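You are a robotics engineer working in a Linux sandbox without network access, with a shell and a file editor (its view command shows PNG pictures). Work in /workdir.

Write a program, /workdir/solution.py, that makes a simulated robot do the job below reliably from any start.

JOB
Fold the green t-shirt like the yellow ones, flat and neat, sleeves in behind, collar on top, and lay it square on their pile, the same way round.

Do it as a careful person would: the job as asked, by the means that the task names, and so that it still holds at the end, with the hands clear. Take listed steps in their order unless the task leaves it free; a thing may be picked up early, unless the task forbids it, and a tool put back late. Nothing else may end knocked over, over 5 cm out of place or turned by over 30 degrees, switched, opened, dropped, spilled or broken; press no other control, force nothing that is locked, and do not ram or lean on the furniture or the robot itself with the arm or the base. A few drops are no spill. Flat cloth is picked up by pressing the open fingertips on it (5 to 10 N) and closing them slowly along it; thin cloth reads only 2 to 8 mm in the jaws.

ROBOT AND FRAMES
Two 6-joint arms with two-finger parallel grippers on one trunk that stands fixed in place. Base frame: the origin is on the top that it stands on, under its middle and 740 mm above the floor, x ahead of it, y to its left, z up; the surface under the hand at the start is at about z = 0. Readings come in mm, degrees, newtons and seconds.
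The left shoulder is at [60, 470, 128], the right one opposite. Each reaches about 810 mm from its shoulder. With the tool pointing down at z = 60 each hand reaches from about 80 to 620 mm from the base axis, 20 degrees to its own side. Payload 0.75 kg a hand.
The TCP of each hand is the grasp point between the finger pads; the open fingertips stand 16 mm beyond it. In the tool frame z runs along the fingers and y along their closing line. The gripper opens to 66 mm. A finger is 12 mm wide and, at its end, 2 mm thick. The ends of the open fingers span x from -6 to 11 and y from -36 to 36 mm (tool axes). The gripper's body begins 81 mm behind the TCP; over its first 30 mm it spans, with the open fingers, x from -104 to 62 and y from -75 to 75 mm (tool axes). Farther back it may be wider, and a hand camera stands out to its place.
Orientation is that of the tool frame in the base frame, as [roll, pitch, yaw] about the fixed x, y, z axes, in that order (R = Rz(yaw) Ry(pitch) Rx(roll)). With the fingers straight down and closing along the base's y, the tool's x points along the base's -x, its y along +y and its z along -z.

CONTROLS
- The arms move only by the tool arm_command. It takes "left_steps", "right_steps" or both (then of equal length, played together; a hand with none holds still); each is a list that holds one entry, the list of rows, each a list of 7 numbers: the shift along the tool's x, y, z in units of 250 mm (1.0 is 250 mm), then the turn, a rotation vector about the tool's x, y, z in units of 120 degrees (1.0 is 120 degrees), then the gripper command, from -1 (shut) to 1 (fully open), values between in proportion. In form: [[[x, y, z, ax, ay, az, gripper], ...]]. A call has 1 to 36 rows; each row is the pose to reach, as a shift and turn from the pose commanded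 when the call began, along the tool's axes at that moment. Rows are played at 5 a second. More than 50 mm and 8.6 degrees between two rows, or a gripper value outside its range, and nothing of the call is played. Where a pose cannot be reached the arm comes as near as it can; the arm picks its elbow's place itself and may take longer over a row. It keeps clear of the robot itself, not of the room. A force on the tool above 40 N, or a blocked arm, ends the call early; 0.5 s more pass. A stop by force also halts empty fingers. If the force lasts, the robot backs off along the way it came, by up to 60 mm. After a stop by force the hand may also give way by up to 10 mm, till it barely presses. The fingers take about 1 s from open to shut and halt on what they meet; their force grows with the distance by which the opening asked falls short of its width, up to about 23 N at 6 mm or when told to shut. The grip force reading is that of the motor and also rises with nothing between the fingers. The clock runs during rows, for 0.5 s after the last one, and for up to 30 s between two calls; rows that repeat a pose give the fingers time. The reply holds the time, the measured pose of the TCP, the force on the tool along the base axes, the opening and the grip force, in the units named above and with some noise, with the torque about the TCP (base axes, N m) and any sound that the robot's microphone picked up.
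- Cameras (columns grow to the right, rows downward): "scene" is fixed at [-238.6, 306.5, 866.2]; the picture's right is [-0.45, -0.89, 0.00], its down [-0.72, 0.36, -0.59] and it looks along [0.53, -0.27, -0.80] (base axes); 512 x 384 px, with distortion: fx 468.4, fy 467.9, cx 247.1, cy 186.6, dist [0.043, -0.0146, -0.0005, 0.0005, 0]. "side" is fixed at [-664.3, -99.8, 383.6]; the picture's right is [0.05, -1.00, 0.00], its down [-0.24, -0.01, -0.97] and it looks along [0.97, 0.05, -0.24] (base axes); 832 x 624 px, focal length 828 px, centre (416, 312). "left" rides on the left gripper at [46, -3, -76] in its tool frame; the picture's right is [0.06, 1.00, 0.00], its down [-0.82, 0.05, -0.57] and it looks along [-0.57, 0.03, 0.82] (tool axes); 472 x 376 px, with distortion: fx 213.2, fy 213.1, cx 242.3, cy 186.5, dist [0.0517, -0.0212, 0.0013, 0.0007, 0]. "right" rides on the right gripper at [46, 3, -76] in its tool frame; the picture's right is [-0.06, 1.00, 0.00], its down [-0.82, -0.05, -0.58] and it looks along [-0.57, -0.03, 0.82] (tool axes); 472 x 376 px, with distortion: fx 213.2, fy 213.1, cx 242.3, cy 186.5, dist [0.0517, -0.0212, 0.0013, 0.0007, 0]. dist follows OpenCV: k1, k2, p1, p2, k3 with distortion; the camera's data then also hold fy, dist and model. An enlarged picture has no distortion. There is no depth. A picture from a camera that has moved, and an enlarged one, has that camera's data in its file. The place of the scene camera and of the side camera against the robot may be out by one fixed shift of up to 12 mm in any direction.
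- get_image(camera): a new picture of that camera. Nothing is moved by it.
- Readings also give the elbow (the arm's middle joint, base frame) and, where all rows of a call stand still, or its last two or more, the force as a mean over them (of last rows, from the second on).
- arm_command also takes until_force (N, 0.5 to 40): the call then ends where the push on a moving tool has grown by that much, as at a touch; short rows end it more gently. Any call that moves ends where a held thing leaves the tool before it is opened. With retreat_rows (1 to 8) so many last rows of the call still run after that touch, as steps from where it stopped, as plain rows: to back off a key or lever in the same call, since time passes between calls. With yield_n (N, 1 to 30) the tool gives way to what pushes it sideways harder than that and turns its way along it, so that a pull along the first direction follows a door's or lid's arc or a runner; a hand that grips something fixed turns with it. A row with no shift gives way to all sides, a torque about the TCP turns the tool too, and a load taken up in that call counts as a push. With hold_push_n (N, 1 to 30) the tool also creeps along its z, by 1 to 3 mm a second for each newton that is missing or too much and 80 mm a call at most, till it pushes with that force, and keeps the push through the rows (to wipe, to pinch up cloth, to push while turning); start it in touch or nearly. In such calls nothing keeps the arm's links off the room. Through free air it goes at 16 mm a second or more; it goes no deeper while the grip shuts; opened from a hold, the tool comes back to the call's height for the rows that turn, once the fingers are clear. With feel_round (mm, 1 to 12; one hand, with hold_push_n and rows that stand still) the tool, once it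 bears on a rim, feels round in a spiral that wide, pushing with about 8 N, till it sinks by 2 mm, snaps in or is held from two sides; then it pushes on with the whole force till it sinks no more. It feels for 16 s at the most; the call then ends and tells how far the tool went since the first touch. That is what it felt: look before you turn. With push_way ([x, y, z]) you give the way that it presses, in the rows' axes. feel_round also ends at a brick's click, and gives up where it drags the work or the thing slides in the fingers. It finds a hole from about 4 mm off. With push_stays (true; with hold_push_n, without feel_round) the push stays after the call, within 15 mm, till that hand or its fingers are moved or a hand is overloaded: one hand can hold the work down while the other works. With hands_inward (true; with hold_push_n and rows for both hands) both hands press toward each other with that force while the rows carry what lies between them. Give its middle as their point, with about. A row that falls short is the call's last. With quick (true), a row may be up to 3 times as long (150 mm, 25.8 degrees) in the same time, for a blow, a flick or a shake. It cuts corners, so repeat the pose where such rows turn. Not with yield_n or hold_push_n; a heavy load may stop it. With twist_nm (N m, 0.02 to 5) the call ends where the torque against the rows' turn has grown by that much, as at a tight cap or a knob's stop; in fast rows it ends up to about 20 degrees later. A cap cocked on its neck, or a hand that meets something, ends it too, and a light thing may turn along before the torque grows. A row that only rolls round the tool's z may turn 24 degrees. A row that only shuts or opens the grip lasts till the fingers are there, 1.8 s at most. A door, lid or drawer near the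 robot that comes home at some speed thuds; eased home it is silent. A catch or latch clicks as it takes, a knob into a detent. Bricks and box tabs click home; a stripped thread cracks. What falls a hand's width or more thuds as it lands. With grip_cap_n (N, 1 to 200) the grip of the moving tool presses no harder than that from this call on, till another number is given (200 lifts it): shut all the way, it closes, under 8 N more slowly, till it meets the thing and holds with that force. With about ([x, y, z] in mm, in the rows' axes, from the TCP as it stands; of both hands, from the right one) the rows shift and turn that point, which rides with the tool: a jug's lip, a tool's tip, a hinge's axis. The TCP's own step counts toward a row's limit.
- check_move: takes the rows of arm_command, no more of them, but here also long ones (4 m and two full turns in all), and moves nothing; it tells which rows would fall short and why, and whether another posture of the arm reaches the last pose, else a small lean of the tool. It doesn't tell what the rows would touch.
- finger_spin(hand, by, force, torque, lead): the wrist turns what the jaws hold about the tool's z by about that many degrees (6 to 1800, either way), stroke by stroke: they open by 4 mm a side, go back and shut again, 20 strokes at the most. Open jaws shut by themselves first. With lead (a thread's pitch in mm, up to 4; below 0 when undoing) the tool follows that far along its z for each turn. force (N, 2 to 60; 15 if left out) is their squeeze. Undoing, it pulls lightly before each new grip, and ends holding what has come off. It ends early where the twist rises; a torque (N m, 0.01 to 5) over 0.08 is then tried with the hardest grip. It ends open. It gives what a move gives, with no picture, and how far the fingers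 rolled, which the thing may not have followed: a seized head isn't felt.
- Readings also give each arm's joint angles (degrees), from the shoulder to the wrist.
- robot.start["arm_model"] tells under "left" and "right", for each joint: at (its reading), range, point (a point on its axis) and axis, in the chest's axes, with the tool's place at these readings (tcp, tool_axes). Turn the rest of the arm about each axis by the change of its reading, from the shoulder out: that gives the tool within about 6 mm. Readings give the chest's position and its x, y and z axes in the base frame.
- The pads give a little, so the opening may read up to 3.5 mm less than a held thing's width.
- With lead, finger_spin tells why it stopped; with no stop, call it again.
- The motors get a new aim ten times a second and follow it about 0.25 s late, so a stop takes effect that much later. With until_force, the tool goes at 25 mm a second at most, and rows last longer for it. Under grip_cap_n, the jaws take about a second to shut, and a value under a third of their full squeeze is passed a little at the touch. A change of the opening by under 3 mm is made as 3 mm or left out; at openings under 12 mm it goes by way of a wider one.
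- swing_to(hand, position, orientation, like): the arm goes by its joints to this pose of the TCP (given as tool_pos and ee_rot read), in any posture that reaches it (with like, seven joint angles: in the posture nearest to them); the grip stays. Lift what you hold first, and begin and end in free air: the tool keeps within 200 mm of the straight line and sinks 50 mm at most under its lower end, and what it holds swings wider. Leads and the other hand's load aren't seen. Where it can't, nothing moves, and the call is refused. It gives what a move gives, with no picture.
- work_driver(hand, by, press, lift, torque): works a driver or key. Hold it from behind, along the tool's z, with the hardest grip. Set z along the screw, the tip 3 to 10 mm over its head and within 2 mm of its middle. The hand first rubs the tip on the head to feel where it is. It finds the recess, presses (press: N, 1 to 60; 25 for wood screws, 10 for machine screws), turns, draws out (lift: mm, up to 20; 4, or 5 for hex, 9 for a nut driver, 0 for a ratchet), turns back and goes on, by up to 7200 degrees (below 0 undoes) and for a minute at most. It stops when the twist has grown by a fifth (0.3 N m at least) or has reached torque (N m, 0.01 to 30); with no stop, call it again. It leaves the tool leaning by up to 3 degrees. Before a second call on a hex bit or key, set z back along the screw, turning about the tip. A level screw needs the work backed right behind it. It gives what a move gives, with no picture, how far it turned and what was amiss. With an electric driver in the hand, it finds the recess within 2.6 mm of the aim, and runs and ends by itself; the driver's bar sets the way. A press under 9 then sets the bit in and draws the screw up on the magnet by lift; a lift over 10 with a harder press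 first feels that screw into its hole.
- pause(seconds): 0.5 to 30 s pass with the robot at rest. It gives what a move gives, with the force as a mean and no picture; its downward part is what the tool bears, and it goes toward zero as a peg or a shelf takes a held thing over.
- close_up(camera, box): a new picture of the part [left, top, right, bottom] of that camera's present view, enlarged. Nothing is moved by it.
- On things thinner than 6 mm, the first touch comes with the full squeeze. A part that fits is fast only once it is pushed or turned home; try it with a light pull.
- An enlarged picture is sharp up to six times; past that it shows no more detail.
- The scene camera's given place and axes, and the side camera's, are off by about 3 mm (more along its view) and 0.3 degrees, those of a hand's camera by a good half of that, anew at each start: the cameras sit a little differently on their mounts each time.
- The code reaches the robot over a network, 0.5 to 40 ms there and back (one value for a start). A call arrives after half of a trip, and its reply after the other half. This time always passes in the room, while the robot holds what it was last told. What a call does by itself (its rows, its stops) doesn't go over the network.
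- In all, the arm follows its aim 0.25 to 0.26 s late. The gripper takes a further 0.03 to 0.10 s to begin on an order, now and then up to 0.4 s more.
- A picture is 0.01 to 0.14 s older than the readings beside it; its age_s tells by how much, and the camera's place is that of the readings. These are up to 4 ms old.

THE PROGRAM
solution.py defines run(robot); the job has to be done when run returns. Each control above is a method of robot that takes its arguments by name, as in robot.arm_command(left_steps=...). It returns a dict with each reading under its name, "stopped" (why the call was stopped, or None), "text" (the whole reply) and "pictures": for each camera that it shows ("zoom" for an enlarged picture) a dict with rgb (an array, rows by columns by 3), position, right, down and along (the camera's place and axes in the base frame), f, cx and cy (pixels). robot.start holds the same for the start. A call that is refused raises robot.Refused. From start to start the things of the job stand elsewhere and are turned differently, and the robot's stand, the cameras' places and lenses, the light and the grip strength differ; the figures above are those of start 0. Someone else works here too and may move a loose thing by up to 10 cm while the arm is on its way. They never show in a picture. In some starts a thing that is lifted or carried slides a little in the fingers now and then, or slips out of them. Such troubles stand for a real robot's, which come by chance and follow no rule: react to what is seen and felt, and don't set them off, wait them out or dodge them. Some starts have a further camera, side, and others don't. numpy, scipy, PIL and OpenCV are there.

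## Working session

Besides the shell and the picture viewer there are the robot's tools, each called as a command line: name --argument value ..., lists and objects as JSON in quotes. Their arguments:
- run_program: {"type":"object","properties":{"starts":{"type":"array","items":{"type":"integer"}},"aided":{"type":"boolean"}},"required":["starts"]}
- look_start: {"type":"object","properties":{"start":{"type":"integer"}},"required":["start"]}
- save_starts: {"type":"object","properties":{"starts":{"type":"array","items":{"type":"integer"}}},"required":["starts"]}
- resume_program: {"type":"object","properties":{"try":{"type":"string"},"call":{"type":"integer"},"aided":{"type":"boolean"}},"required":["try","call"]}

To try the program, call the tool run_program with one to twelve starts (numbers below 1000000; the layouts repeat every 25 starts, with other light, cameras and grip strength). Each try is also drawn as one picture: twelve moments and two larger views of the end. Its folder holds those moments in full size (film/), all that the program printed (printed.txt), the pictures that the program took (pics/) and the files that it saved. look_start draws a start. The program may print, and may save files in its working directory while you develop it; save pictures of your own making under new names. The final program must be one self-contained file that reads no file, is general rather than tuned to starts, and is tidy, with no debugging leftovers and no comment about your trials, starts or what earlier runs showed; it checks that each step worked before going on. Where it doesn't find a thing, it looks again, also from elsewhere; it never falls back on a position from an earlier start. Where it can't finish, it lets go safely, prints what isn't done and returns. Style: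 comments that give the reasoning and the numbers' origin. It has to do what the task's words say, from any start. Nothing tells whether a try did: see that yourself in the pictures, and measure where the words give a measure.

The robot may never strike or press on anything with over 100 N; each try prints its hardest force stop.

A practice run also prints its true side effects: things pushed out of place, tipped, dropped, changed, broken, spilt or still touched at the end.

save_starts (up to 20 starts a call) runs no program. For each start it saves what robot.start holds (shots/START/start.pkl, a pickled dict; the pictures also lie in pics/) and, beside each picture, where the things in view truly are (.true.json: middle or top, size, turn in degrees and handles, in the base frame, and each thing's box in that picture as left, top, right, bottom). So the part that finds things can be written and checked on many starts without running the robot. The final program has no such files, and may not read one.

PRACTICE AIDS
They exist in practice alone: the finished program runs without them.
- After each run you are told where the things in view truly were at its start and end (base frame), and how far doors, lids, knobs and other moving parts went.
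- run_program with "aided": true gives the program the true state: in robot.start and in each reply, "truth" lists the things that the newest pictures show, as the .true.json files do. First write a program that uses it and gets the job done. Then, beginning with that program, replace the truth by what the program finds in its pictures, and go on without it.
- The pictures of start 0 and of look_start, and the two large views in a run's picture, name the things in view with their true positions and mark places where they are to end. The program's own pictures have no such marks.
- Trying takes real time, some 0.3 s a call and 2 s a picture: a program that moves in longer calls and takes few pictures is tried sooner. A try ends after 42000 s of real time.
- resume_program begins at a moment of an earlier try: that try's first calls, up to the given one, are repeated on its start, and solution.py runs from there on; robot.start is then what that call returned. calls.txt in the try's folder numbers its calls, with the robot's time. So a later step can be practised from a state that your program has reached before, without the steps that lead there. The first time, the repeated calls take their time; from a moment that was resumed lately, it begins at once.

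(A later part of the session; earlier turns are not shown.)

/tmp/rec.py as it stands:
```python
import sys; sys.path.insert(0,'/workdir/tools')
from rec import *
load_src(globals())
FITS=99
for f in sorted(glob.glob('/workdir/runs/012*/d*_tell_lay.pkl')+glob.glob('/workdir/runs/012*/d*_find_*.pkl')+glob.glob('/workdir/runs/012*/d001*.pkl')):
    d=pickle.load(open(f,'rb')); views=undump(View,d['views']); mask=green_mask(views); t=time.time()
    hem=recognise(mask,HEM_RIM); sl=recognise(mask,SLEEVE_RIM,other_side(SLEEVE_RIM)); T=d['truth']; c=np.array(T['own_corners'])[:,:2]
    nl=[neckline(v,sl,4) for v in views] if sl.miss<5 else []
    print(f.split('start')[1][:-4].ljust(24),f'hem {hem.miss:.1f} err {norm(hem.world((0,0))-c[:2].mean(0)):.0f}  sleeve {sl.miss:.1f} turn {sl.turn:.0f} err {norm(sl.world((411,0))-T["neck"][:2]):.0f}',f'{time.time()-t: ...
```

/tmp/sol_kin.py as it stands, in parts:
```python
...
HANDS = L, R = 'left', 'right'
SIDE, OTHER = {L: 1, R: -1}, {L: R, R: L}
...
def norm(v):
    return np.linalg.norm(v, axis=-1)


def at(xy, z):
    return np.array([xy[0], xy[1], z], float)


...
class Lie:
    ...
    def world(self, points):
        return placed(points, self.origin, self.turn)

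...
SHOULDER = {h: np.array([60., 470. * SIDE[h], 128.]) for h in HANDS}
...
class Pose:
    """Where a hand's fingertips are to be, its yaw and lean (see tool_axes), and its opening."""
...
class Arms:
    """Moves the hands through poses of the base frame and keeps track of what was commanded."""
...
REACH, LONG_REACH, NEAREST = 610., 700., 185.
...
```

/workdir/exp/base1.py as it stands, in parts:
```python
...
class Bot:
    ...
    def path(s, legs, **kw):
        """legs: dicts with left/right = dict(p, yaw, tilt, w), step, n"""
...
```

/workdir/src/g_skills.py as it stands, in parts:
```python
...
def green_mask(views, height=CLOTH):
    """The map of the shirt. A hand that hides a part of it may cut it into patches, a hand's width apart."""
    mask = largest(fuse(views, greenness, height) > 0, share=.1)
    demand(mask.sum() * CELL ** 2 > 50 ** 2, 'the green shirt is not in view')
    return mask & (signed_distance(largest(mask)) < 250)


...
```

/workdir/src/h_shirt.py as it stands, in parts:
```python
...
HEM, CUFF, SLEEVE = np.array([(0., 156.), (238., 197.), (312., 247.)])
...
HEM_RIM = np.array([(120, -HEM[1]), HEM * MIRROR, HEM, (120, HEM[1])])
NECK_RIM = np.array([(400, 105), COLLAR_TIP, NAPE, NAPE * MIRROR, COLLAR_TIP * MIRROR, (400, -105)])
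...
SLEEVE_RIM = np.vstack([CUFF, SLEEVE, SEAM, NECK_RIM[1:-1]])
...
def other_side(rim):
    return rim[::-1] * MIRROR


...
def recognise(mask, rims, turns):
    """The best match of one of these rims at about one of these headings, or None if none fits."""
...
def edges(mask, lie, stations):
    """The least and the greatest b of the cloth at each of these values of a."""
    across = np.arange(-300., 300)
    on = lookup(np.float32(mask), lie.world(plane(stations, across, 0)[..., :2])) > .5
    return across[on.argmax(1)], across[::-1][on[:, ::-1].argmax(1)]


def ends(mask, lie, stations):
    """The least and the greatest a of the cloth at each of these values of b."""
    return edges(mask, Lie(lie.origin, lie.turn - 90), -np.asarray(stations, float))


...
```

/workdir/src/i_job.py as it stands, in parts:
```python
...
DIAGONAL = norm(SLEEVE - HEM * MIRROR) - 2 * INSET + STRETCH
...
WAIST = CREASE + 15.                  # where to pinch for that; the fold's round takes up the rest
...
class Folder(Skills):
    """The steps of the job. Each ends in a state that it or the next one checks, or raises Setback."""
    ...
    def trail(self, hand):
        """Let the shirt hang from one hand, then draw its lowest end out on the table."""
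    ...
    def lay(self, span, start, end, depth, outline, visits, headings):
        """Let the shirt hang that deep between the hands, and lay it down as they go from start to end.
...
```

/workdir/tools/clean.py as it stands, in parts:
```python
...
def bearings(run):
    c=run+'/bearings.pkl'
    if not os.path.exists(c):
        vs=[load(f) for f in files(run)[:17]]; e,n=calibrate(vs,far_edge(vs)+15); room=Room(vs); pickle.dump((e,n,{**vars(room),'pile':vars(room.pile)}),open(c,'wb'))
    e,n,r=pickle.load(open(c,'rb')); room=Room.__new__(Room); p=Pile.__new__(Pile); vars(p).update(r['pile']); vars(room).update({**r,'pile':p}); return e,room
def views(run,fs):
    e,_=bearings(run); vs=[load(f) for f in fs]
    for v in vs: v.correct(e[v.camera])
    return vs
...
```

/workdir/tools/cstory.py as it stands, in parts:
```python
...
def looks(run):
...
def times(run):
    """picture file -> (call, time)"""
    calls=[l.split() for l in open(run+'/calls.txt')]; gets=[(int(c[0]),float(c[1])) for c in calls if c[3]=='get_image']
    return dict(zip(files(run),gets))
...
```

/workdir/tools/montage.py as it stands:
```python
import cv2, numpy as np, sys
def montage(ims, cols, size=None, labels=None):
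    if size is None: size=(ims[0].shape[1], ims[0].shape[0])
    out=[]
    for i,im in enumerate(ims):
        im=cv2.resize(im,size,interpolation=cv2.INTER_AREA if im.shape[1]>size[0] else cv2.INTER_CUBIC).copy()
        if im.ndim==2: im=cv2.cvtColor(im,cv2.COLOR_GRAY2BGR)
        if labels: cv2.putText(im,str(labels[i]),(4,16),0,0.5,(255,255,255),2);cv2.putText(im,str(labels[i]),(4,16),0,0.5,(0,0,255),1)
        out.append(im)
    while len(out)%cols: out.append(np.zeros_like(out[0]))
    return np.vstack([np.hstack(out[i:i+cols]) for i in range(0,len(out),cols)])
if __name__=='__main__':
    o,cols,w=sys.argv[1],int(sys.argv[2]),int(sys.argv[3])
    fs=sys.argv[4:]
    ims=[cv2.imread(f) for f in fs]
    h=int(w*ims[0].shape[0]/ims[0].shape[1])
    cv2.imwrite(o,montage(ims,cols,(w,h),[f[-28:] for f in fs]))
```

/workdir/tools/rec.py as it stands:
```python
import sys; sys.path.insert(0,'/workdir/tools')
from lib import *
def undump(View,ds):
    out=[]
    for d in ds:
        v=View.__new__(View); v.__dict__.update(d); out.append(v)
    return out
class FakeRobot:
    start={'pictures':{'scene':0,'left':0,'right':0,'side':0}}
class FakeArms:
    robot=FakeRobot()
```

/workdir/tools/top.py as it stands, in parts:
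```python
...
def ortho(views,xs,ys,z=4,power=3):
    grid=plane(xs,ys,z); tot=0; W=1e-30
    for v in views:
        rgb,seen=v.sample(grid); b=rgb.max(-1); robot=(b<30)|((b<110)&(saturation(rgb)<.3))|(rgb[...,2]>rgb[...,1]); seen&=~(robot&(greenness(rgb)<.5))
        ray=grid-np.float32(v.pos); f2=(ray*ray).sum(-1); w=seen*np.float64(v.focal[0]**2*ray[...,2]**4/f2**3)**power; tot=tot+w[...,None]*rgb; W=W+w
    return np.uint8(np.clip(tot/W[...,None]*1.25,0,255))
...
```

View /workdir/view/sheet.jpg

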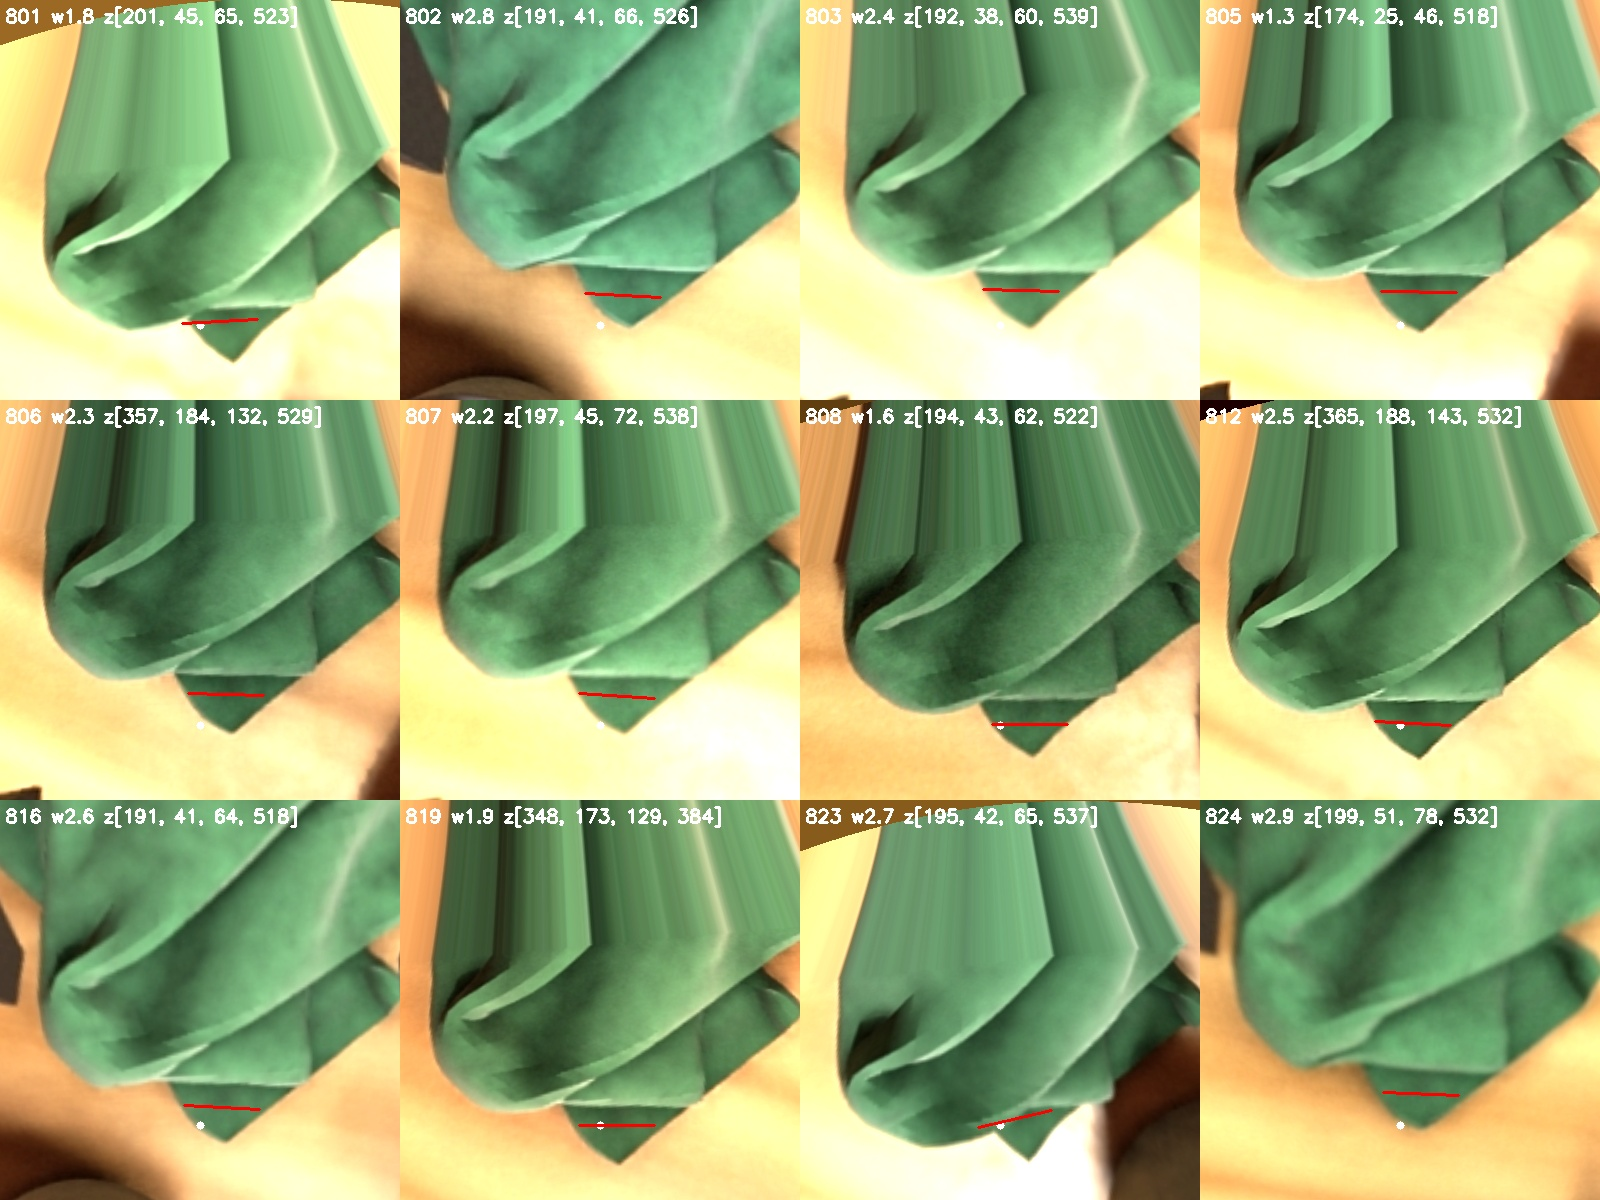

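```bash
cd /workdir; for s in 1009 1010 1014 1018; do echo == $s; cat runs/029_start$s/printed.txt; done; cat tools/ctrail.py; cat tools/sim.py
```

```text
== 1009
Setback: the packet's edges are off those of the pile.
Setback: the left hand cannot reach [ 360. -244.    0.].
The shirt lies folded on the pile.
== 1010
Setback: the left hand cannot reach [ 63. 452. 366.].
Setback: a hand fell short of its aim.
The shirt lies folded on the pile.
== 1014
Setback: stopped in row 1 (right hand): the held thing left the tool; the commanded pose is now the measured one.
Setback: the collar did not come to lie open.
Setback: neither the hem nor the shoulders came to lie open.
Setback: the halves do not lie square on each other.
Setback: neither the hem nor the shoulders came to lie open.
Setback: the waist does not lie open.
Setback: neither the hem nor the shoulders came to lie open.
Not done: the shirt is not neatly folded and stacked, for neither the hem nor the shoulders came to lie open.
== 1018
Setback: no two corners of the shirt were found.
The shirt lies folded on the pile.
import sys; sys.path.insert(0,'/workdir/tools')
from cstory import *
ims=[]
for run in sorted(glob.glob(f'/workdir/runs/{sys.argv[1]}_start*')):
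    g=looks(run)[1]
    for f in (g[0],g[-2]):
        im=cv2.resize(cv2.imread(f[:-5]+'.png'),(480,370)); cv2.putText(im,run[-4:],(5,25),0,.8,(255,255,255),2); ims.append(im)
cv2.imwrite('/workdir/view/sheet.jpg',montage(ims,6,(330,255)))
"""Cheap stand-in world (one-layer cloth, no self-contact, ideal arms) for logic tests: sim.py START [seed]"""
import sys, os, pickle, time, importlib.util, shutil, numpy as np, cv2
sys.path.insert(0,'/workdir/tools')
from truth import truth
from scipy.spatial import Delaunay
from scipy import sparse
from scipy.spatial.transform import Rotation as Rot
S=int(sys.argv[1]); SEED=int(sys.argv[2]) if len(sys.argv)>2 else 0
d=f'/tmp/sim/{SEED}_start{S}'; shutil.rmtree(d,ignore_errors=True); os.makedirs(d); os.chdir(d)
sp=importlib.util.spec_from_file_location('sol',os.environ.get('SOL','/workdir/solution.py'));M=importlib.util.module_from_spec(sp);sp.loader.exec_module(M)
M.calibrate=lambda views,wall:({v.camera:np.zeros(12 if v.camera in M.HANDS else 6) for v in views},999)
rng=np.random.default_rng(SEED+S*100); T=truth(S); TP=T.get('pile') or dict(centre=[58,-198],yaw=-68)
PC,PH=np.array(TP['centre'][:2],float),TP['yaw']+90; BK=np.array(T['basket']['centre'][:2]); FARX=BK[0]+180; MU=float(os.environ.get('MU',.5))
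class Cloth:
    def __init__(s):
        H=np.array([M.HEM,M.ARMPIT,M.CUFF,M.SLEEVE,M.SEAM,M.COLLAR_TIP,M.NAPE]); out=np.vstack([H,(H*[1,-1])[::-1]]); rim=M.along(np.vstack([out,out[:1]]),19); c=np.float32(out)
        g=np.array([(i*16.5,(j+.5*(i%2))*19) for i in range(32) for j in range(-16,17)]); g=g[[cv2.pointPolygonTest(c,tuple(map(float,p)),True)>9 for p in g]]
        P=s.P=np.vstack([rim,g]); t=Delaunay(P).simplices; ar=lambda t:((P[t[:,1]]-P[t[:,0]])*(P[t[:,2]]-P[t[:,0]])[:,::-1]*[1,-1]).sum(1)/2
        t=t[[cv2.pointPolygonTest(c,tuple(map(float,p)),True)>1 for p in P[t].mean(1)]]; s.tri=t; A=abs(ar(t)); n=len(P); E={}
        for k,(a,b,c_) in enumerate(t):
            for i,j,o in((a,b,c_),(b,c_,a),(c_,a,b)): E.setdefault((min(i,j),max(i,j)),[]).append((o,k))
        e=np.array(list(E)); s.D=sparse.csr_matrix((np.tile([1.,-1],len(e)),(np.repeat(np.arange(len(e)),2),e.ravel())),(len(e),n)); s.DT=s.D.T.tocsr(); s.L=np.linalg.norm(s.D@P,axis=1)
        K=sparse.lil_matrix((n,n))
        for (i,j),os_ in E.items():
            if len(os_)==2:
                idx=[i,j,os_[0][0],os_[1][0]]; w=np.linalg.svd(np.c_[P[idx],np.ones(4)].T)[2][-1]; w=w/abs(w[2])*s.L[0]/(2*A[os_[0][1]]/np.linalg.norm(P[i]-P[j]))/s.L[0]
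                K[np.ix_(idx,idx)]+=np.outer(w,w)*((P[i]-P[j])**2).sum()/(A[os_[0][1]]+A[os_[1][1]])*2
        s.K=K.tocsr()*9810*14**3*(A.sum()/n)**-1    # per unit node mass; bending length 20 mm
        s.k=2.2e6; s.x=np.c_[P,np.full(n,2.)]; s.v=0*s.x; s.pins={}; s.calm=0
        s.corner=[int(np.linalg.norm(P-p,axis=1).argmin()) for p in(M.HEM,M.HEM*[1,-1],M.SLEEVE*[1,-1],M.SLEEVE,M.NAPE)]
    def ground(s):
        q=M.placed(s.x[:,:2]-PC,0,-PH); inside=np.minimum(110-abs(q[:,0]),90-abs(q[:,1])); return 2+np.clip(inside*2+20,0,38)
    def run(s,T,a,b):
        if not s.pins and s.calm>2: return
        dt=4e-4; n=int(T/dt); x,v=s.x,s.v; x0=x.copy()
        P=[(i,a[h][0]+loc@a[h][1].T,b[h][0]+loc@b[h][1].T) for h,(i,loc) in s.pins.items()]
        for k in range(n):
            if k%10==0: g=s.ground()
            dd=s.D@x; l=np.sqrt(np.einsum('ij,ij->i',dd,dd))+1e-6; w=s.k*(s.L/l-1); w[w>0]*=.3
            f=s.DT@(dd*w[:,None]-(s.D@v)*100)-s.K@x; f[:,2]-=9810; v+=dt*f; v*=1-dt*3
            push=np.clip((g-x[:,2])/dt,None,150)-v[:,2]; c=push>0
            if c.any():
                vt=v[c,:2]; sp=np.sqrt((vt*vt).sum(1))+1e-9; v[c,:2]=vt*np.maximum(1-MU*push[c]/sp,0)[:,None]; v[c,2]+=push[c]
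            for i,p,q in P: v[i]=(p+(q-p)*(k+1)/n-x[i])/dt*.2
            x+=dt*v
        s.calm=s.calm+1 if abs(x-x0).max()<.5 and not s.pins else 0
class Refused(Exception): pass
class Robot:
    Refused=Refused
    def __init__(s):
        s.st=pickle.load(open(f'/workdir/shots/{S}/start.pkl','rb')); s.t=0; s.w={h:66. for h in M.HANDS}; s.c=c=Cloth(); s.frames=[]
        s.pose={h:(np.array(s.st[h+'_tool_pos']),Rot.from_euler('xyz',s.st[h+'_ee_rot'],degrees=True).as_matrix()) for h in M.HANDS}
        s.mount={h:(s.pose[h][1].T@(s.st['pictures'][h]['position']-s.pose[h][0]),s.pose[h][1].T@np.array([s.st['pictures'][h][k] for k in('right','down','along')]).T) for h in M.HANDS}
        if os.environ.get('KIN') or os.environ.get('FLAT'): c.x[:,:2]+=1000; s.start=s.reading(); s.start['pictures']={k:s.picture(k) for k in('scene','left','right')}; return
        c.x[:,:2]=M.placed((c.P-[220,0])*[1,rng.choice([-1,1])],[1000,1000],rng.uniform(0,360)); i=int(np.linalg.norm(c.P-[rng.uniform(150,260),rng.uniform(-70,70)],axis=1).argmin()); c.pins['x']=([i],np.zeros((1,3))); p=c.x[i].copy(); I=np.eye(3)
        for dz,tt in((420,1.5),(0,1),(-380,1.5)): q=p+[0,0,dz]; c.run(tt,{'x':(p,I)},{'x':(q,I)}); p=q
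        c.pins={}; c.x[:,:2]+=T['green']['centre'][:2]-c.x[:,:2].mean(0); c.run(.3,0,0)
        s.start=s.reading(); s.start['pictures']={k:s.picture(k) for k in('scene','left','right')}
    def reading(s):
        r=dict(time=s.t,stopped=None,text=''); x=s.c.x
        for h in M.HANDS:
            p,R=s.pose[h]; q=M.inverse(h,p,R); q[[0,3,5]]*=-M.SIDE[h]
            r.update({h+'_tool_pos':p.copy(),h+'_ee_rot':Rot.from_matrix(R).as_euler('xyz',degrees=True),h+'_gripper_width':6. if h in s.c.pins else round(s.w[h]),h+'_grip_force':0,h+'_ft_force':[0,0,0],h+'_joint angles':[q[0],q[1],0,*q[2:]]})
        r['truth']=[dict(name='green',centre=x.mean(0),own_corners=x[s.c.corner[:4]].copy(),neck=x[s.c.corner[4]].copy(),top_z=round(x[:,2].max()))]
        return r
    def arm_command(s,**k):
        hs=[h for h in M.HANDS if h+'_steps' in k]; n=len(k[hs[0]+'_steps'][0]); assert 1<=n<=36; p0=dict(s.pose); s.cmd=getattr(s,'cmd',dict(s.pose)); p0=dict(s.cmd)
        for i in range(n):
            a=dict(s.pose); T=.2
            for h in hs:
                r=np.array(k[h+'_steps'][0][i]); p=p0[h][0]+p0[h][1]@r[:3]*250; R=p0[h][1]@Rot.from_rotvec(r[3:6]*120,degrees=True).as_matrix()
                assert np.linalg.norm(p-s.cmd[h][0])<=50 and np.degrees(Rot.from_matrix(R@s.cmd[h][1].T).magnitude())<=8.6 and abs(r[6])<=1
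                s.cmd[h]=(p,R); tip=p+16*R[:,2]; s.pose[h]=(p+[0,0,max(0,3-tip[2])],R); w=(r[6]+1)*33
                if w!=s.w[h] and np.linalg.norm(p-a[h][0])<9: T=.6
                if w==0 and s.w[h]>0:
                    dist=np.linalg.norm((s.c.x-tip)*[1,1,.4],axis=1); idx=np.argsort(dist)[:4]; idx=idx[dist[idx]<15]
                    if len(idx): s.c.pins[h]=(idx,(s.c.x[idx]-s.pose[h][0])@R*[.7,.5,0]+[0,0,14])
                if w>0: s.c.pins.pop(h,None)
                s.w[h]=w
            s.c.run(T,a,s.pose); s.t+=T
        s.c.run(.5,s.pose,s.pose); s.t+=.5
        if s.c.calm<3: s.frames.append(s.top())
        return s.reading()
    def picture(s,cam):
        pic=dict(s.st['pictures'][cam])
        if cam in M.HANDS:
            p,R=s.pose[cam]; A=R@s.mount[cam][1]; pic.update(position=p+R@s.mount[cam][0],right=A[:,0],down=A[:,1],along=A[:,2])
        v=M.View(cam,pic,s.reading()); H,W=pic['rgb'].shape[:2]
        if not hasattr(s,'rays'): s.rays={}
        if cam not in s.rays: s.rays[cam]=v.rays(np.mgrid[:H,:W][::-1].reshape(2,-1).T)
        ray=s.rays[cam]@v.axes.T; hit=lambda z:np.where(ray[:,2:]<-1e-3,v.pos[:2]+ray[:,:2]*((z-v.pos[2])/np.minimum(ray[:,2:],-1e-3)),9999)
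        im=np.tile(np.uint8([140,80,60]),(H*W,1)); t=hit(0); im[(t[:,0]<FARX)&(t[:,0]>FARX-770)&(abs(t[:,1])<620)]=(215,160,90)
        for z in(20,45,70): im[(abs(hit(z)-BK)<[120,155]).all(1)]=(200,185,165)
        for z in(10,25,38): q=M.placed(hit(z)-PC,0,-PH); on=(abs(q)<[110,90]).all(1); im[on]=(215,182,80)
        im[on&(abs(np.hypot(q[:,0]-100,q[:,1])-52)<6)]=(180,143,60); im=im.reshape(H,W,3)
        uv=v.pixels(s.c.x)[s.c.tri]
        for tr in uv[(uv>-999).all((1,2))]: cv2.fillConvexPoly(im,np.int32(tr*16),(60,125,75),shift=4)
        im[cv2.erode(1-v.clear,np.ones((9,9),np.uint8))>0]=25; pic['rgb']=im; return pic
    def get_image(s,camera): r=s.reading(); r['pictures']={camera:s.picture(camera)}; return r
    def close_up(s,camera,box): r=s.reading(); r['pictures']={'zoom':s.picture(camera)}; return r
    def top(s):
        im=np.full((400,400,3),60,np.uint8); px=lambda p:np.int32((np.array([480,730])-np.asarray(p)[...,1::-1])/2.3)
        cv2.line(im,tuple(px([FARX,500])),tuple(px([FARX,-500])),(0,0,200)); cv2.circle(im,tuple(px([0,0])),20,(0,0,0),-1)
        cv2.fillPoly(im,[px(M.placed([[110,90],[-110,90],[-110,-90],[110,-90]],PC,PH))],(60,180,200)); cv2.rectangle(im,tuple(px(BK-[120,155])),tuple(px(BK+[120,155])),(200,200,200),-1)
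        X=s.c.x[s.c.tri]; nz=np.cross(X[:,1]-X[:,0],X[:,2]-X[:,0]); nz=nz[:,2]/(np.linalg.norm(nz,axis=1)+1e-9); cnt=np.zeros((400,400),np.uint8)
        for k in np.argsort(X[...,2].mean(1)): z=X[k,:,2].mean(); cv2.fillConvexPoly(im,px(X[k]),(int(60+z*.35),int(110+60*abs(nz[k])),20) if nz[k]>0 else (int(60+z*.35),int(110+60*abs(nz[k])),140))
        for i,k in enumerate(s.c.corner): cv2.putText(im,'HHSSn'[i],tuple(px(s.c.x[k])+[-4,4]),0,.4,(255,255,255))
        for h in M.HANDS:
            q=M.inverse(h,*s.pose[h])
            for c_,r in zip(*M.body(h,q)): cv2.circle(im,tuple(px(c_)),int(r/2.3),(0,0,0),1)
        cv2.putText(im,f'{s.t:.0f} '+'/'.join(getattr(M,'STACK',[])[-2:]),(3,392),0,.42,(255,255,255)); return im
r=Robot(); t=time.time(); M.LOOP=24
class Done(Exception): pass
def planned(f,fn):
    place=f.room.place; got=[]
    def spy(*a): got.append(place(*a)); raise Done
    M.save_state=lambda *a:0; f.room.place=spy
    try: fn()
    except Done: pass
    del f.room.place; return got[0]
def put(lie,P): r.c.x[:,:2]=lie.world(P); r.c.x[:,2]=2; r.c.v*=0; r.c.pins={}
if os.environ.get('KIN'):
    # kinematics only: the cloth jumps to the ideal state after each step
    r.c.run=lambda *a:0; M.PATIENCE=int(os.environ.get('PAT',150))
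    def reflect(P,a,b):
        n=M.unit(M.heading(b-a)+90); d=(P-a)@n; return P-2*np.minimum(d,0)[:,None]*n
    def after(name,fn):
        old=getattr(M.Folder,name)
        def new(f,*a): out=old(f,*a); pins=r.c.pins; fn(f,out); r.c.pins=pins; return out
        setattr(M.Folder,name,new)
    q=M.placed(r.c.P-M.SLEEVE,0,-M.heading(M.HEM*[1,-1]-M.SLEEVE)); c3=np.array(T['green']['own_corners'][3][:2]); cc=np.array(T['green']['centre'][:2])
    put(M.Lie(c3,M.heading(cc-c3)),np.c_[np.minimum(q[:,0],215-.25*abs(q[:,1])),q[:,1]*.3])
    after('trail',lambda f,lie:put(lie,np.c_[(510-q[:,0])*.4,q[:,1]*.2]))
    LAST={}; place=M.Room.place
    def spy(*a): LAST['lie']=place(*a); return LAST['lie']
    M.Room.place=spy
    def diag(f,_):
        P=reflect(r.c.P,M.SLEEVE*[1,-1],M.HEM); P=M.placed(P-M.HEM,0,90-M.heading(M.SLEEVE*[1,-1]-M.HEM))+(0,-255); put(LAST['lie'],P*[-1,1-2*(SEED%2)])
    after('shake_out',diag)
    after('lay_by_sleeves',lambda f,_:put(LAST['lie'],np.c_[np.where(r.c.P[:,0]>312,624-r.c.P[:,0],r.c.P[:,0])-312,r.c.P[:,1]]))
    old_lay=M.Folder.lay; A=r.c.P[:,0]
    def lay(f,*a):
        out=old_lay(f,*a)
        if M.STACK[-1]=='fold_in_half': put(out,np.c_[abs(A-192)+192,r.c.P[:,1]])
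        return out
    M.Folder.lay=lay
    old_pat=M.Skills.pat
    def pat(f,*a):
        old_pat(f,*a); B=np.where(abs(r.c.P[:,1])>94,np.sign(r.c.P[:,1])*(188-abs(r.c.P[:,1])),r.c.P[:,1]); put(M.Lie(PC,PH),np.c_[abs(A-192)+192-310,B]); r.c.x[:,2]=56
    M.Skills.pat=pat
    N=[int(os.environ.get('BACK',0))]
    old_front=M.Folder.shows_front
    def front(f,*a):
        old_front(f,*a); N[0]-=1; return N[0]<0
    M.Folder.shows_front=front
    old_rel=M.Skills.release
    def rel(f,*h):
        old_rel(f,*h)
        if M.STACK and M.STACK[-1]=='swap_hands':
            qq=M.placed(r.c.P-M.SLEEVE,0,-M.heading(M.HEM*[1,-1]-M.SLEEVE)); put(LAST['lie'],np.c_[10-qq[:,0]*.45,qq[:,1]*.3])
    M.Skills.release=rel
try: M.run(r)
finally:
    from montage import montage
    F=[f for i,f in enumerate(r.frames)]
    F=F or [r.top()]
    cv2.imwrite('film.png',montage(F,10,(200,200)) if len(F)>30 else montage(F,6,(330,330))); pickle.dump(F,open('frames.pkl','wb'))
    q=M.placed(r.c.x[:,:2]-PC,0,-PH); print(S,SEED,'robot s',round(r.t),'real',round(time.time()-t),'extent on pile',q.min(0).round(),q.max(0).round(),'neck',q[r.c.corner[4]].round(),'hems',q[r.c.corner[:2]].round().tolist())
```

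```bash
cd /workdir; cat tools/cstory.py; python3 tools/cstory.py runs/029_start1014
```

```text
"""cstory.py RUNDIR: fused top view for each look (scene picture + following hand pictures) of a clean run"""
import sys; sys.path.insert(0,'/workdir/tools')
from clean import *
def looks(run):
    fs=files(run)[17:]; out=[]; i=0; num=lambda f:int(os.path.basename(f).split('_')[0])
    for i,f in enumerate(fs):
        if 'scene' in f:
            g=[f]
            for h in fs[i+1:i+6]:
                if 'scene' in h or num(h)-num(g[-1])>5: break
                g.append(h)
            out.append(g)
    return out
def times(run):
    """picture file -> (call, time)"""
    calls=[l.split() for l in open(run+'/calls.txt')]; gets=[(int(c[0]),float(c[1])) for c in calls if c[3]=='get_image']
    return dict(zip(files(run),gets))
if __name__=='__main__':
    ims=[]
    for run in sys.argv[1:]:
        T=times(run); box,res=(-120,720,-420,460),2.3
        for g in looks(run):
            vs=views(run,g); im=ortho(vs,np.arange(box[1],box[0],-res),np.arange(box[3],box[2],-res))[...,::-1].copy()
            cv2.putText(im,f'{run[-4:]} #{T[g[0]][0]} {T[g[0]][1]:.0f}s p{vs[0].n} x{len(g)}',(5,20),0,.6,(255,255,255),2); ims.append(im)
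    cv2.imwrite('/workdir/view/sheet.jpg',montage(ims,5 if len(ims)<=20 else 6,(383,366) if len(ims)<=20 else (325,310)))
```

View /workdir/view/sheet.jpg

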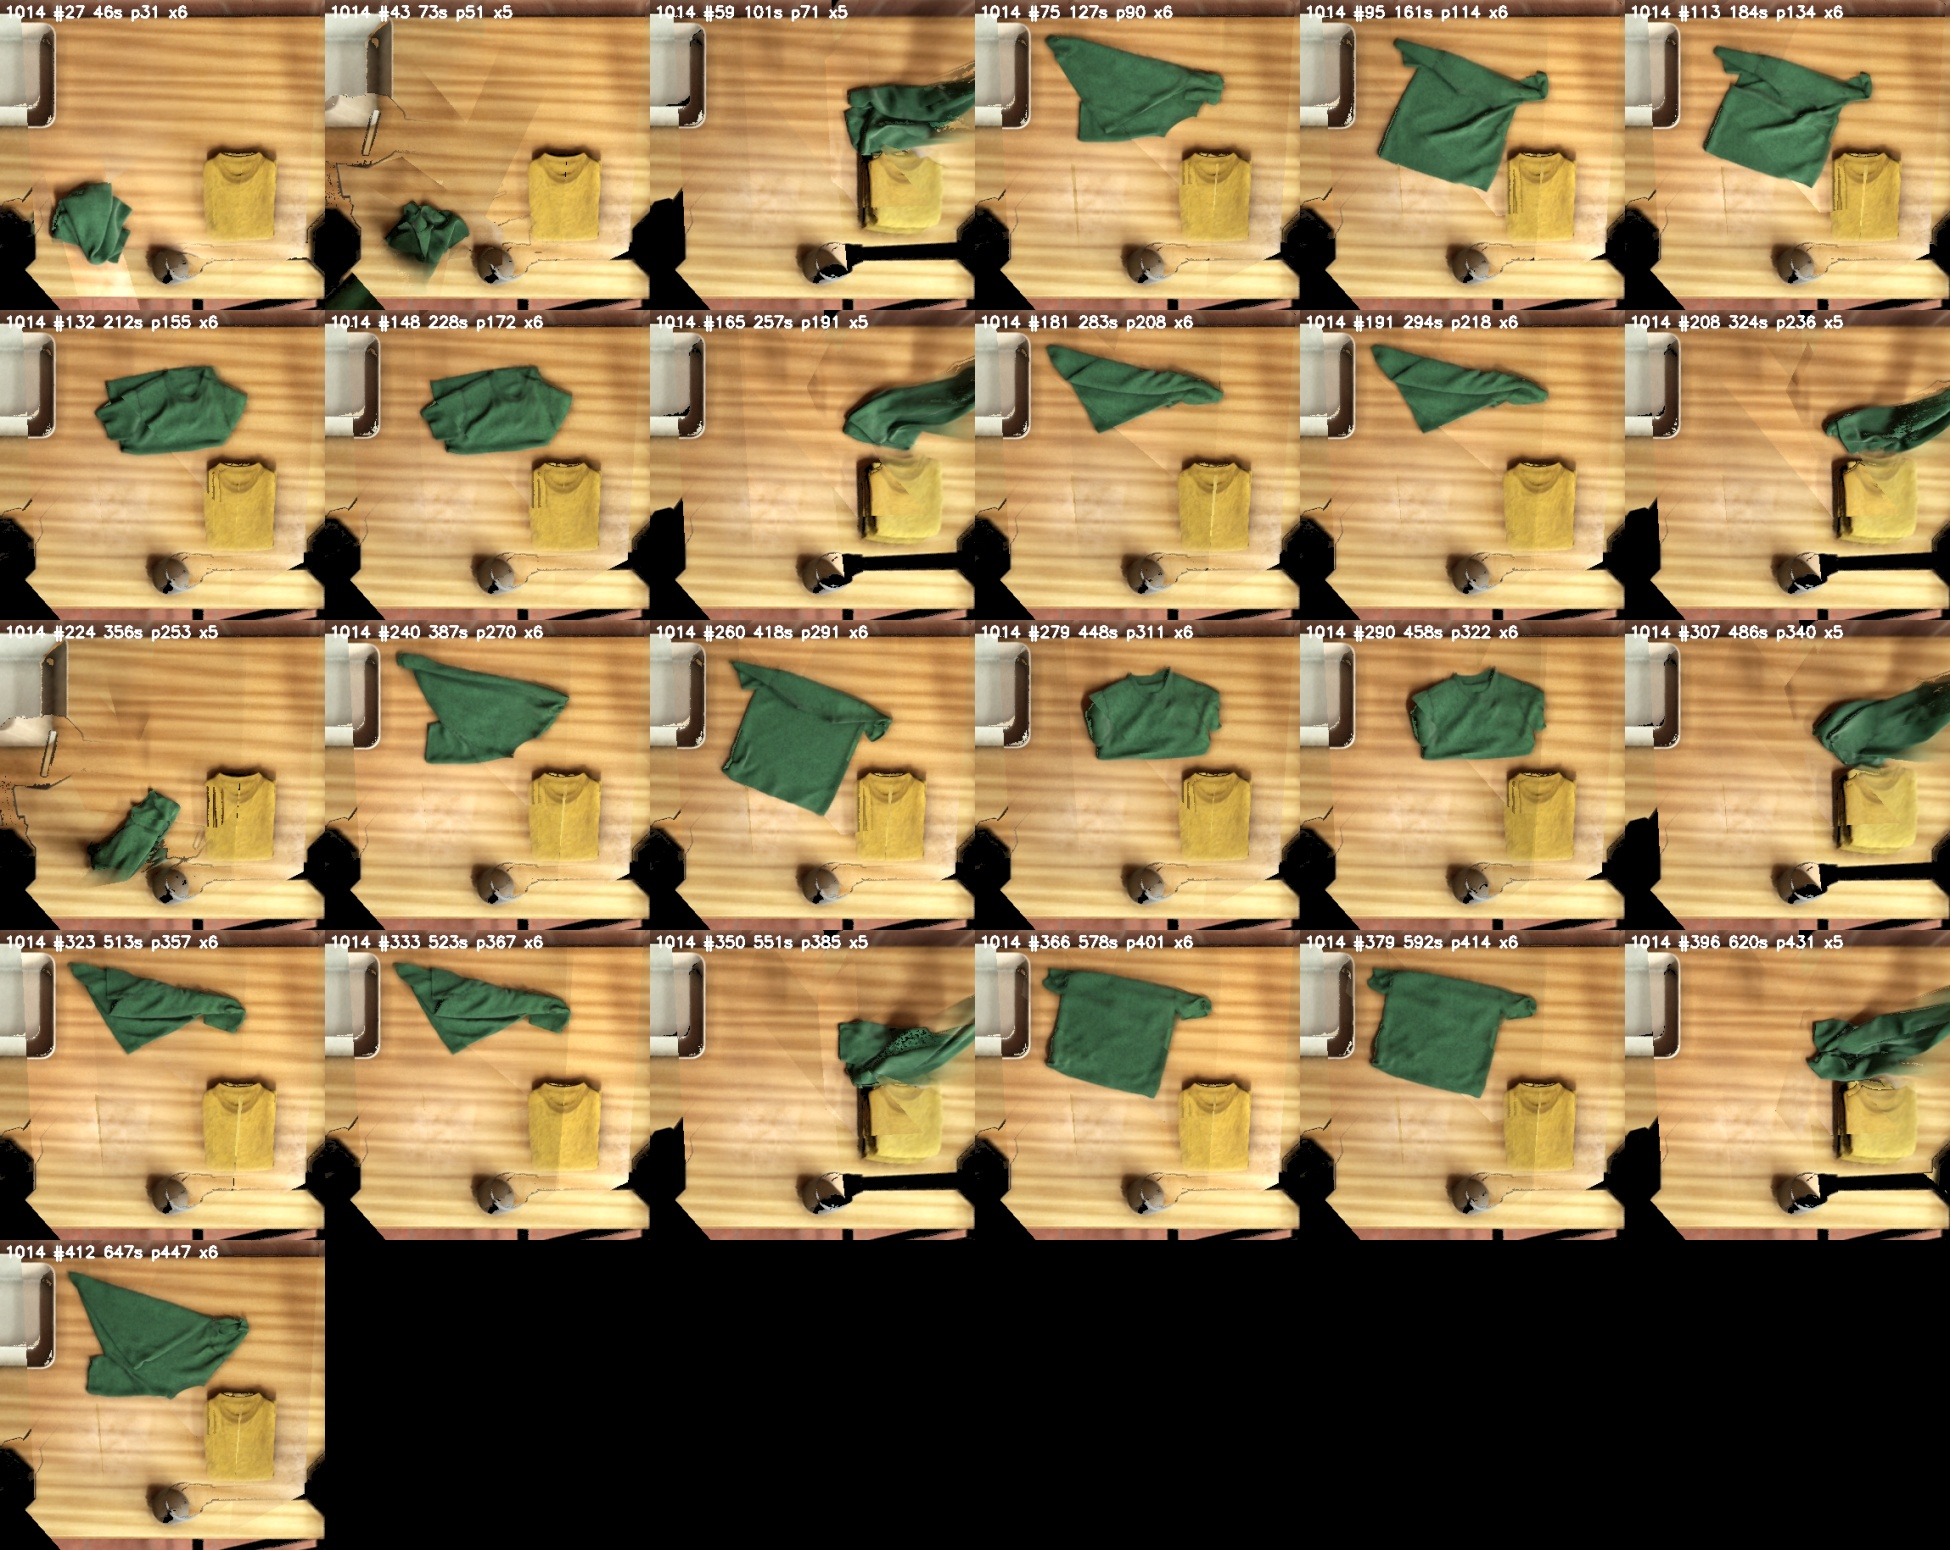

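```bash
cd /workdir; cat > /tmp/q1.py <<'E'
import sys; sys.path.insert(0,'/workdir/tools')
from cstory import *
import top
run='/workdir/runs/029_start1014'; T=times(run); ims=[]
G=globals()
for g in looks(run):
    t=T[g[0]][1]
    if round(t) not in (448,578,592,647): continue
    vs=views(run,g); mask=green_mask(vs)
    hem=recognise(mask,[HEM_RIM],range(-55,56,5))
    rg=recognise.__globals__; f0=rg['FITS']; rg['FITS']=20
    neck=recognise(mask,[SLEEVE_RIM,other_side(SLEEVE_RIM)],range(0,360,5)); nk=recognise(mask,[NECK_RIM],range(0,360,5)); rg['FITS']=f0
    print(t,'hem',hem and (hem.origin,round(hem.turn),round(hem.miss,1)),'neck',neck.origin,round(neck.turn),round(neck.miss,1),'NECK',nk.origin,round(nk.turn),round(nk.miss,1))
    if hem:
        for side in(-1,1):
            across=np.arange(-120.,121,10); corner=np.polyval(np.polyfit(across,np.clip(ends(mask,hem,across)[0],-25,25),1),side*HEM[1])
            print(side,round(corner),side*edges(mask,hem,corner+np.arange(WAIST-70,WAIST+41,10))[side>0])
    box,res=(150,720,-300,400),1.
    im=ortho(vs,np.arange(box[1],box[0],-res),np.arange(box[3],box[2],-res))[...,::-1].copy(); px=lambda p:np.int32((np.array([box[3],box[1]])-p[:,::-1])/res)
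    for m,c in((hem,(255,0,0)),(neck,(0,0,255)),(nk,(255,255,255))):
        if m: cv2.polylines(im,[px(m.world(m.rim))],False,c,1)
    ims.append(im)
cv2.imwrite('/workdir/view/sheet.jpg',montage(ims,2,(700,570)))
E
python3 /tmp/q1.py
```

```text
447.8 hem None neck [160. -22.] -13 5.1 NECK [163. -72.] 9 2.5
577.7 hem (array([301., 121.]), -15, np.float64(2.1)) neck [415. 344.] -74 5.6 NECK [704.  33.] 163 3.7
-1 -1 [152. 152. 154. 151. 151. 151. 151. 148. 148. 146. 195. 222.]
1 1 [158. 158. 159. 161. 161. 162. 164. 187. 215. 219. 215. 211.]
592.3 hem (array([302., 120.]), -15, np.float64(2.2)) neck [412. 343.] -74 5.7 NECK [174.  77.] -14 3.7
-1 0 [150. 152. 152. 152. 150. 150. 150. 152. 149. 172. 200. 222.]
1 0 [159. 159. 160. 162. 162. 162. 165. 188. 215. 222. 217. 214.]
647.3 hem None neck [699. 115.] -161 4.8 NECK [711.  76.] -178 3.2
```

View /workdir/view/sheet.jpg

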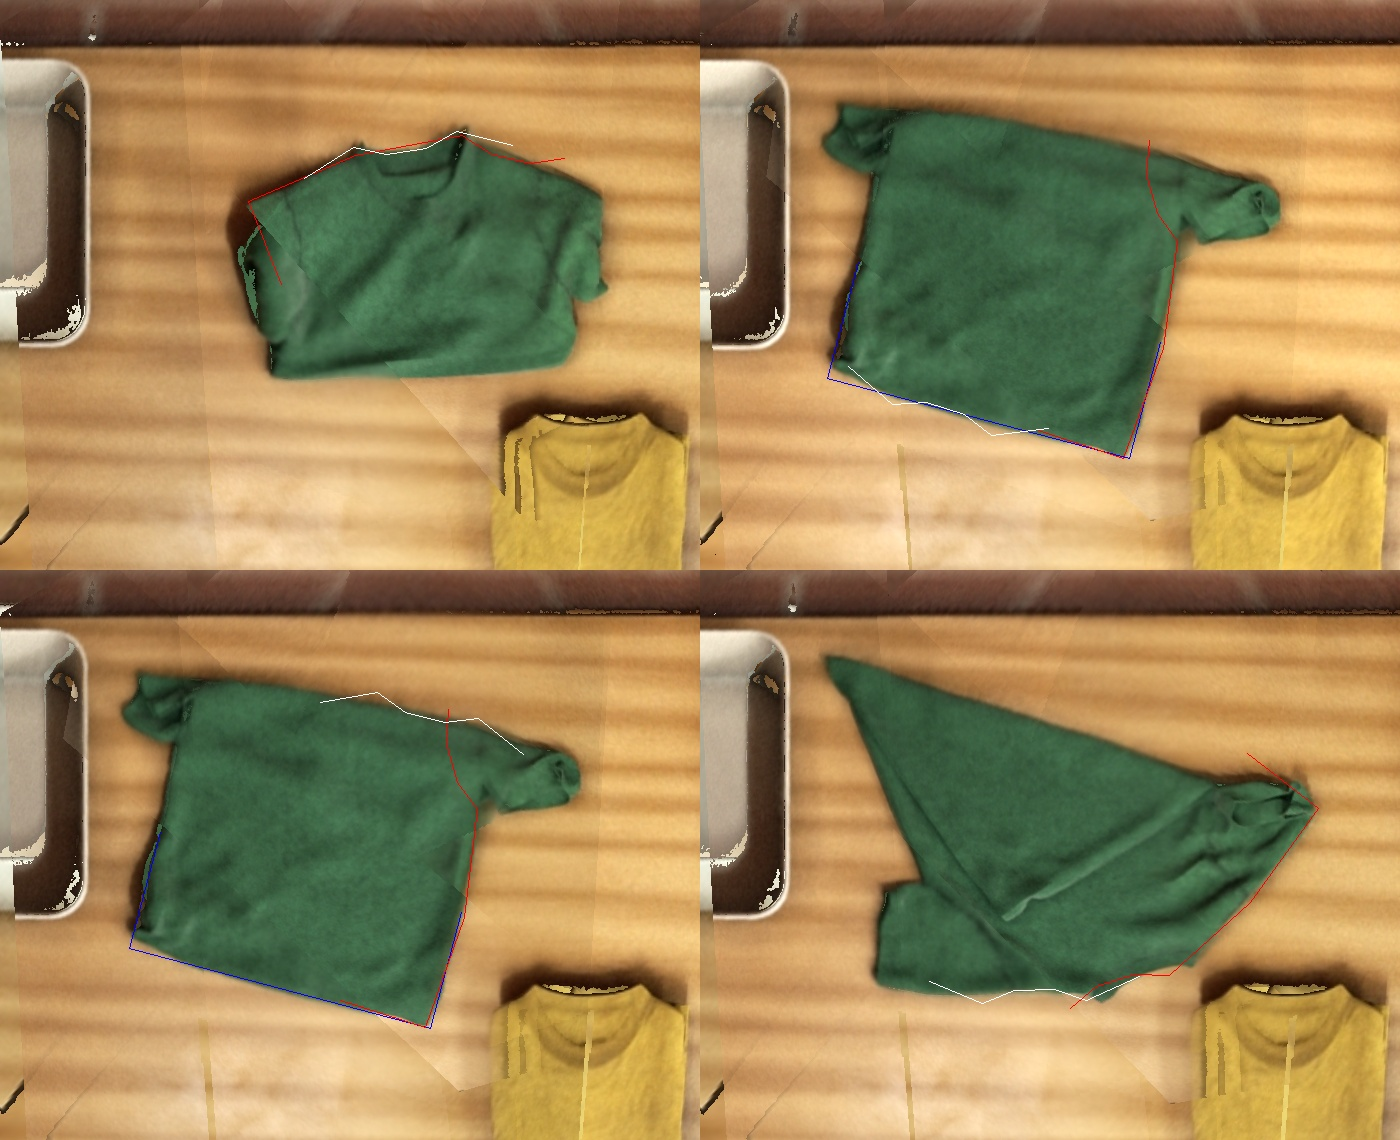

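```bash
cd /workdir; cat > tools/carries.py <<'E'
"""planned trail and diagonal carry for recorded rooms"""
import sys; sys.path.insert(0,'/workdir/tools')
from clean import *
class Done(Exception): pass
for run in sorted(glob.glob('/workdir/runs/029_start*')):
    e,room=bearings(run); f=Folder.__new__(Folder); f.room=room; A=f.arms=Arms.__new__(Arms); A.offsets={h:e[h][6:] for h in HANDS}; A.room=room
    out=[]
    for hand in HANDS:
        got=[]; f.hoist=lambda *a:0; f.guide=lambda *s,**k:got.append(s)
        lie=f.trail(hand); end=got[0][0][hand]
        for extra in (0,):
            A.pose={hand:Pose(end,0),OTHER[hand]:Pose(at(lie.world((extra,0)),40),0)}; got.clear()
            f.lay(DIAGONAL,-405,0,340,[(10,250),(-230,170),(-335,130)],[(h,(-300,100*SIDE[h]),REACH) for h in HANDS],range(-30,31,5))
            out.append(f"{hand[0]} {lie.origin} {lie.turn} end {end[:2]} {norm(end[:2]-SHOULDER[hand][:2]):.0f} carry {np.array([norm(s[hand][:2]-SHOULDER[hand][:2]) for s in got[0]])} other {np.array([norm(s[OTHER[hand]][:2]-SHOULDER[OTHER[hand]][:2]) for s in got[0]]).max():.0f}")
    print(run[-4:],' | '.join(out))
E
python3 tools/carries.py; python3 tools/cstory.py runs/029_start1010
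```

```text
1000 l [345.  12.] 150 end [ 59. 177.] 293 carry [242. 186. 138. 142.] other 532 | r [368. -10.] -90 end [ 368. -340.] 334 carry [291. 249. 256. 317.] other 475
1004 l [315.  -2.] 135 end [ 82. 231.] 240 carry [195. 204. 244. 300.] other 482 | r [352. -10.] -90 end [ 352. -340.] 320 carry [281. 239. 197. 184.] other 482
1009 l [322.   5.] 105 end [237. 324.] 230 carry [173. 162. 162. 172.] other 472 | r [398. -10.] -90 end [ 398. -340.] 362 carry [320. 274. 263. 306.] other 495
1010 l [262.  65.] 90 end [262. 395.] 216 carry [168.  95. 141. 255.] other 486 | r [412. -10.] -90 end [ 412. -340.] 376 carry [336. 294. 283. 326.] other 490
1011 l [360.  12.] 135 end [127. 246.] 234 carry [181. 196. 247. 309.] other 522 | r [398. -10.] -90 end [ 398. -340.] 362 carry [327. 288. 248. 231.] other 508
1013 l [278.  58.] 150 end [ -8. 222.] 257 carry [214. 130. 130. 237.] other 530 | r [292.  58.] -150 end [   7. -107.] 366 carry [346. 344. 351. 370.] other 453
1014 l [255.  20.] 90 end [255. 350.] 229 carry [200. 195. 193. 195.] other 451 | r [412. -10.] -90 end [ 412. -340.] 376 carry [334. 290. 299. 366.] other 504
1015 l [338.   5.] 135 end [104. 238.] 236 carry [183. 186. 225. 280.] other 506 | r [368. -10.] -90 end [ 368. -340.] 334 carry [300. 271. 249. 250.] other 489
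1017 l [330.   5.] 105 end [245. 324.] 236 carry [181. 174. 183. 202.] other 476 | r [375. -10.] -90 end [ 375. -340.] 341 carry [303. 268. 255. 281.] other 485
1018 l [255. -10.] 90 end [255. 320.] 246 carry [208. 201. 197. 197.] other 425 | r [300.  50.] -150 end [  14. -115.] 358 carry [333. 323. 326. 350.] other 458
1020 l [352.  12.] 135 end [119. 246.] 232 carry [158. 123. 136. 182.] other 517 | r [405. -10.] -90 end [ 405. -340.] 369 carry [320. 264. 275. 360.] other 499
1021 l [352.  12.] 135 end [119. 246.] 232 carry [163. 137. 142. 175.] other 519 | r [375. -10.] -90 end [ 375. -340.] 341 carry [298. 257. 261. 318.] other 482
```

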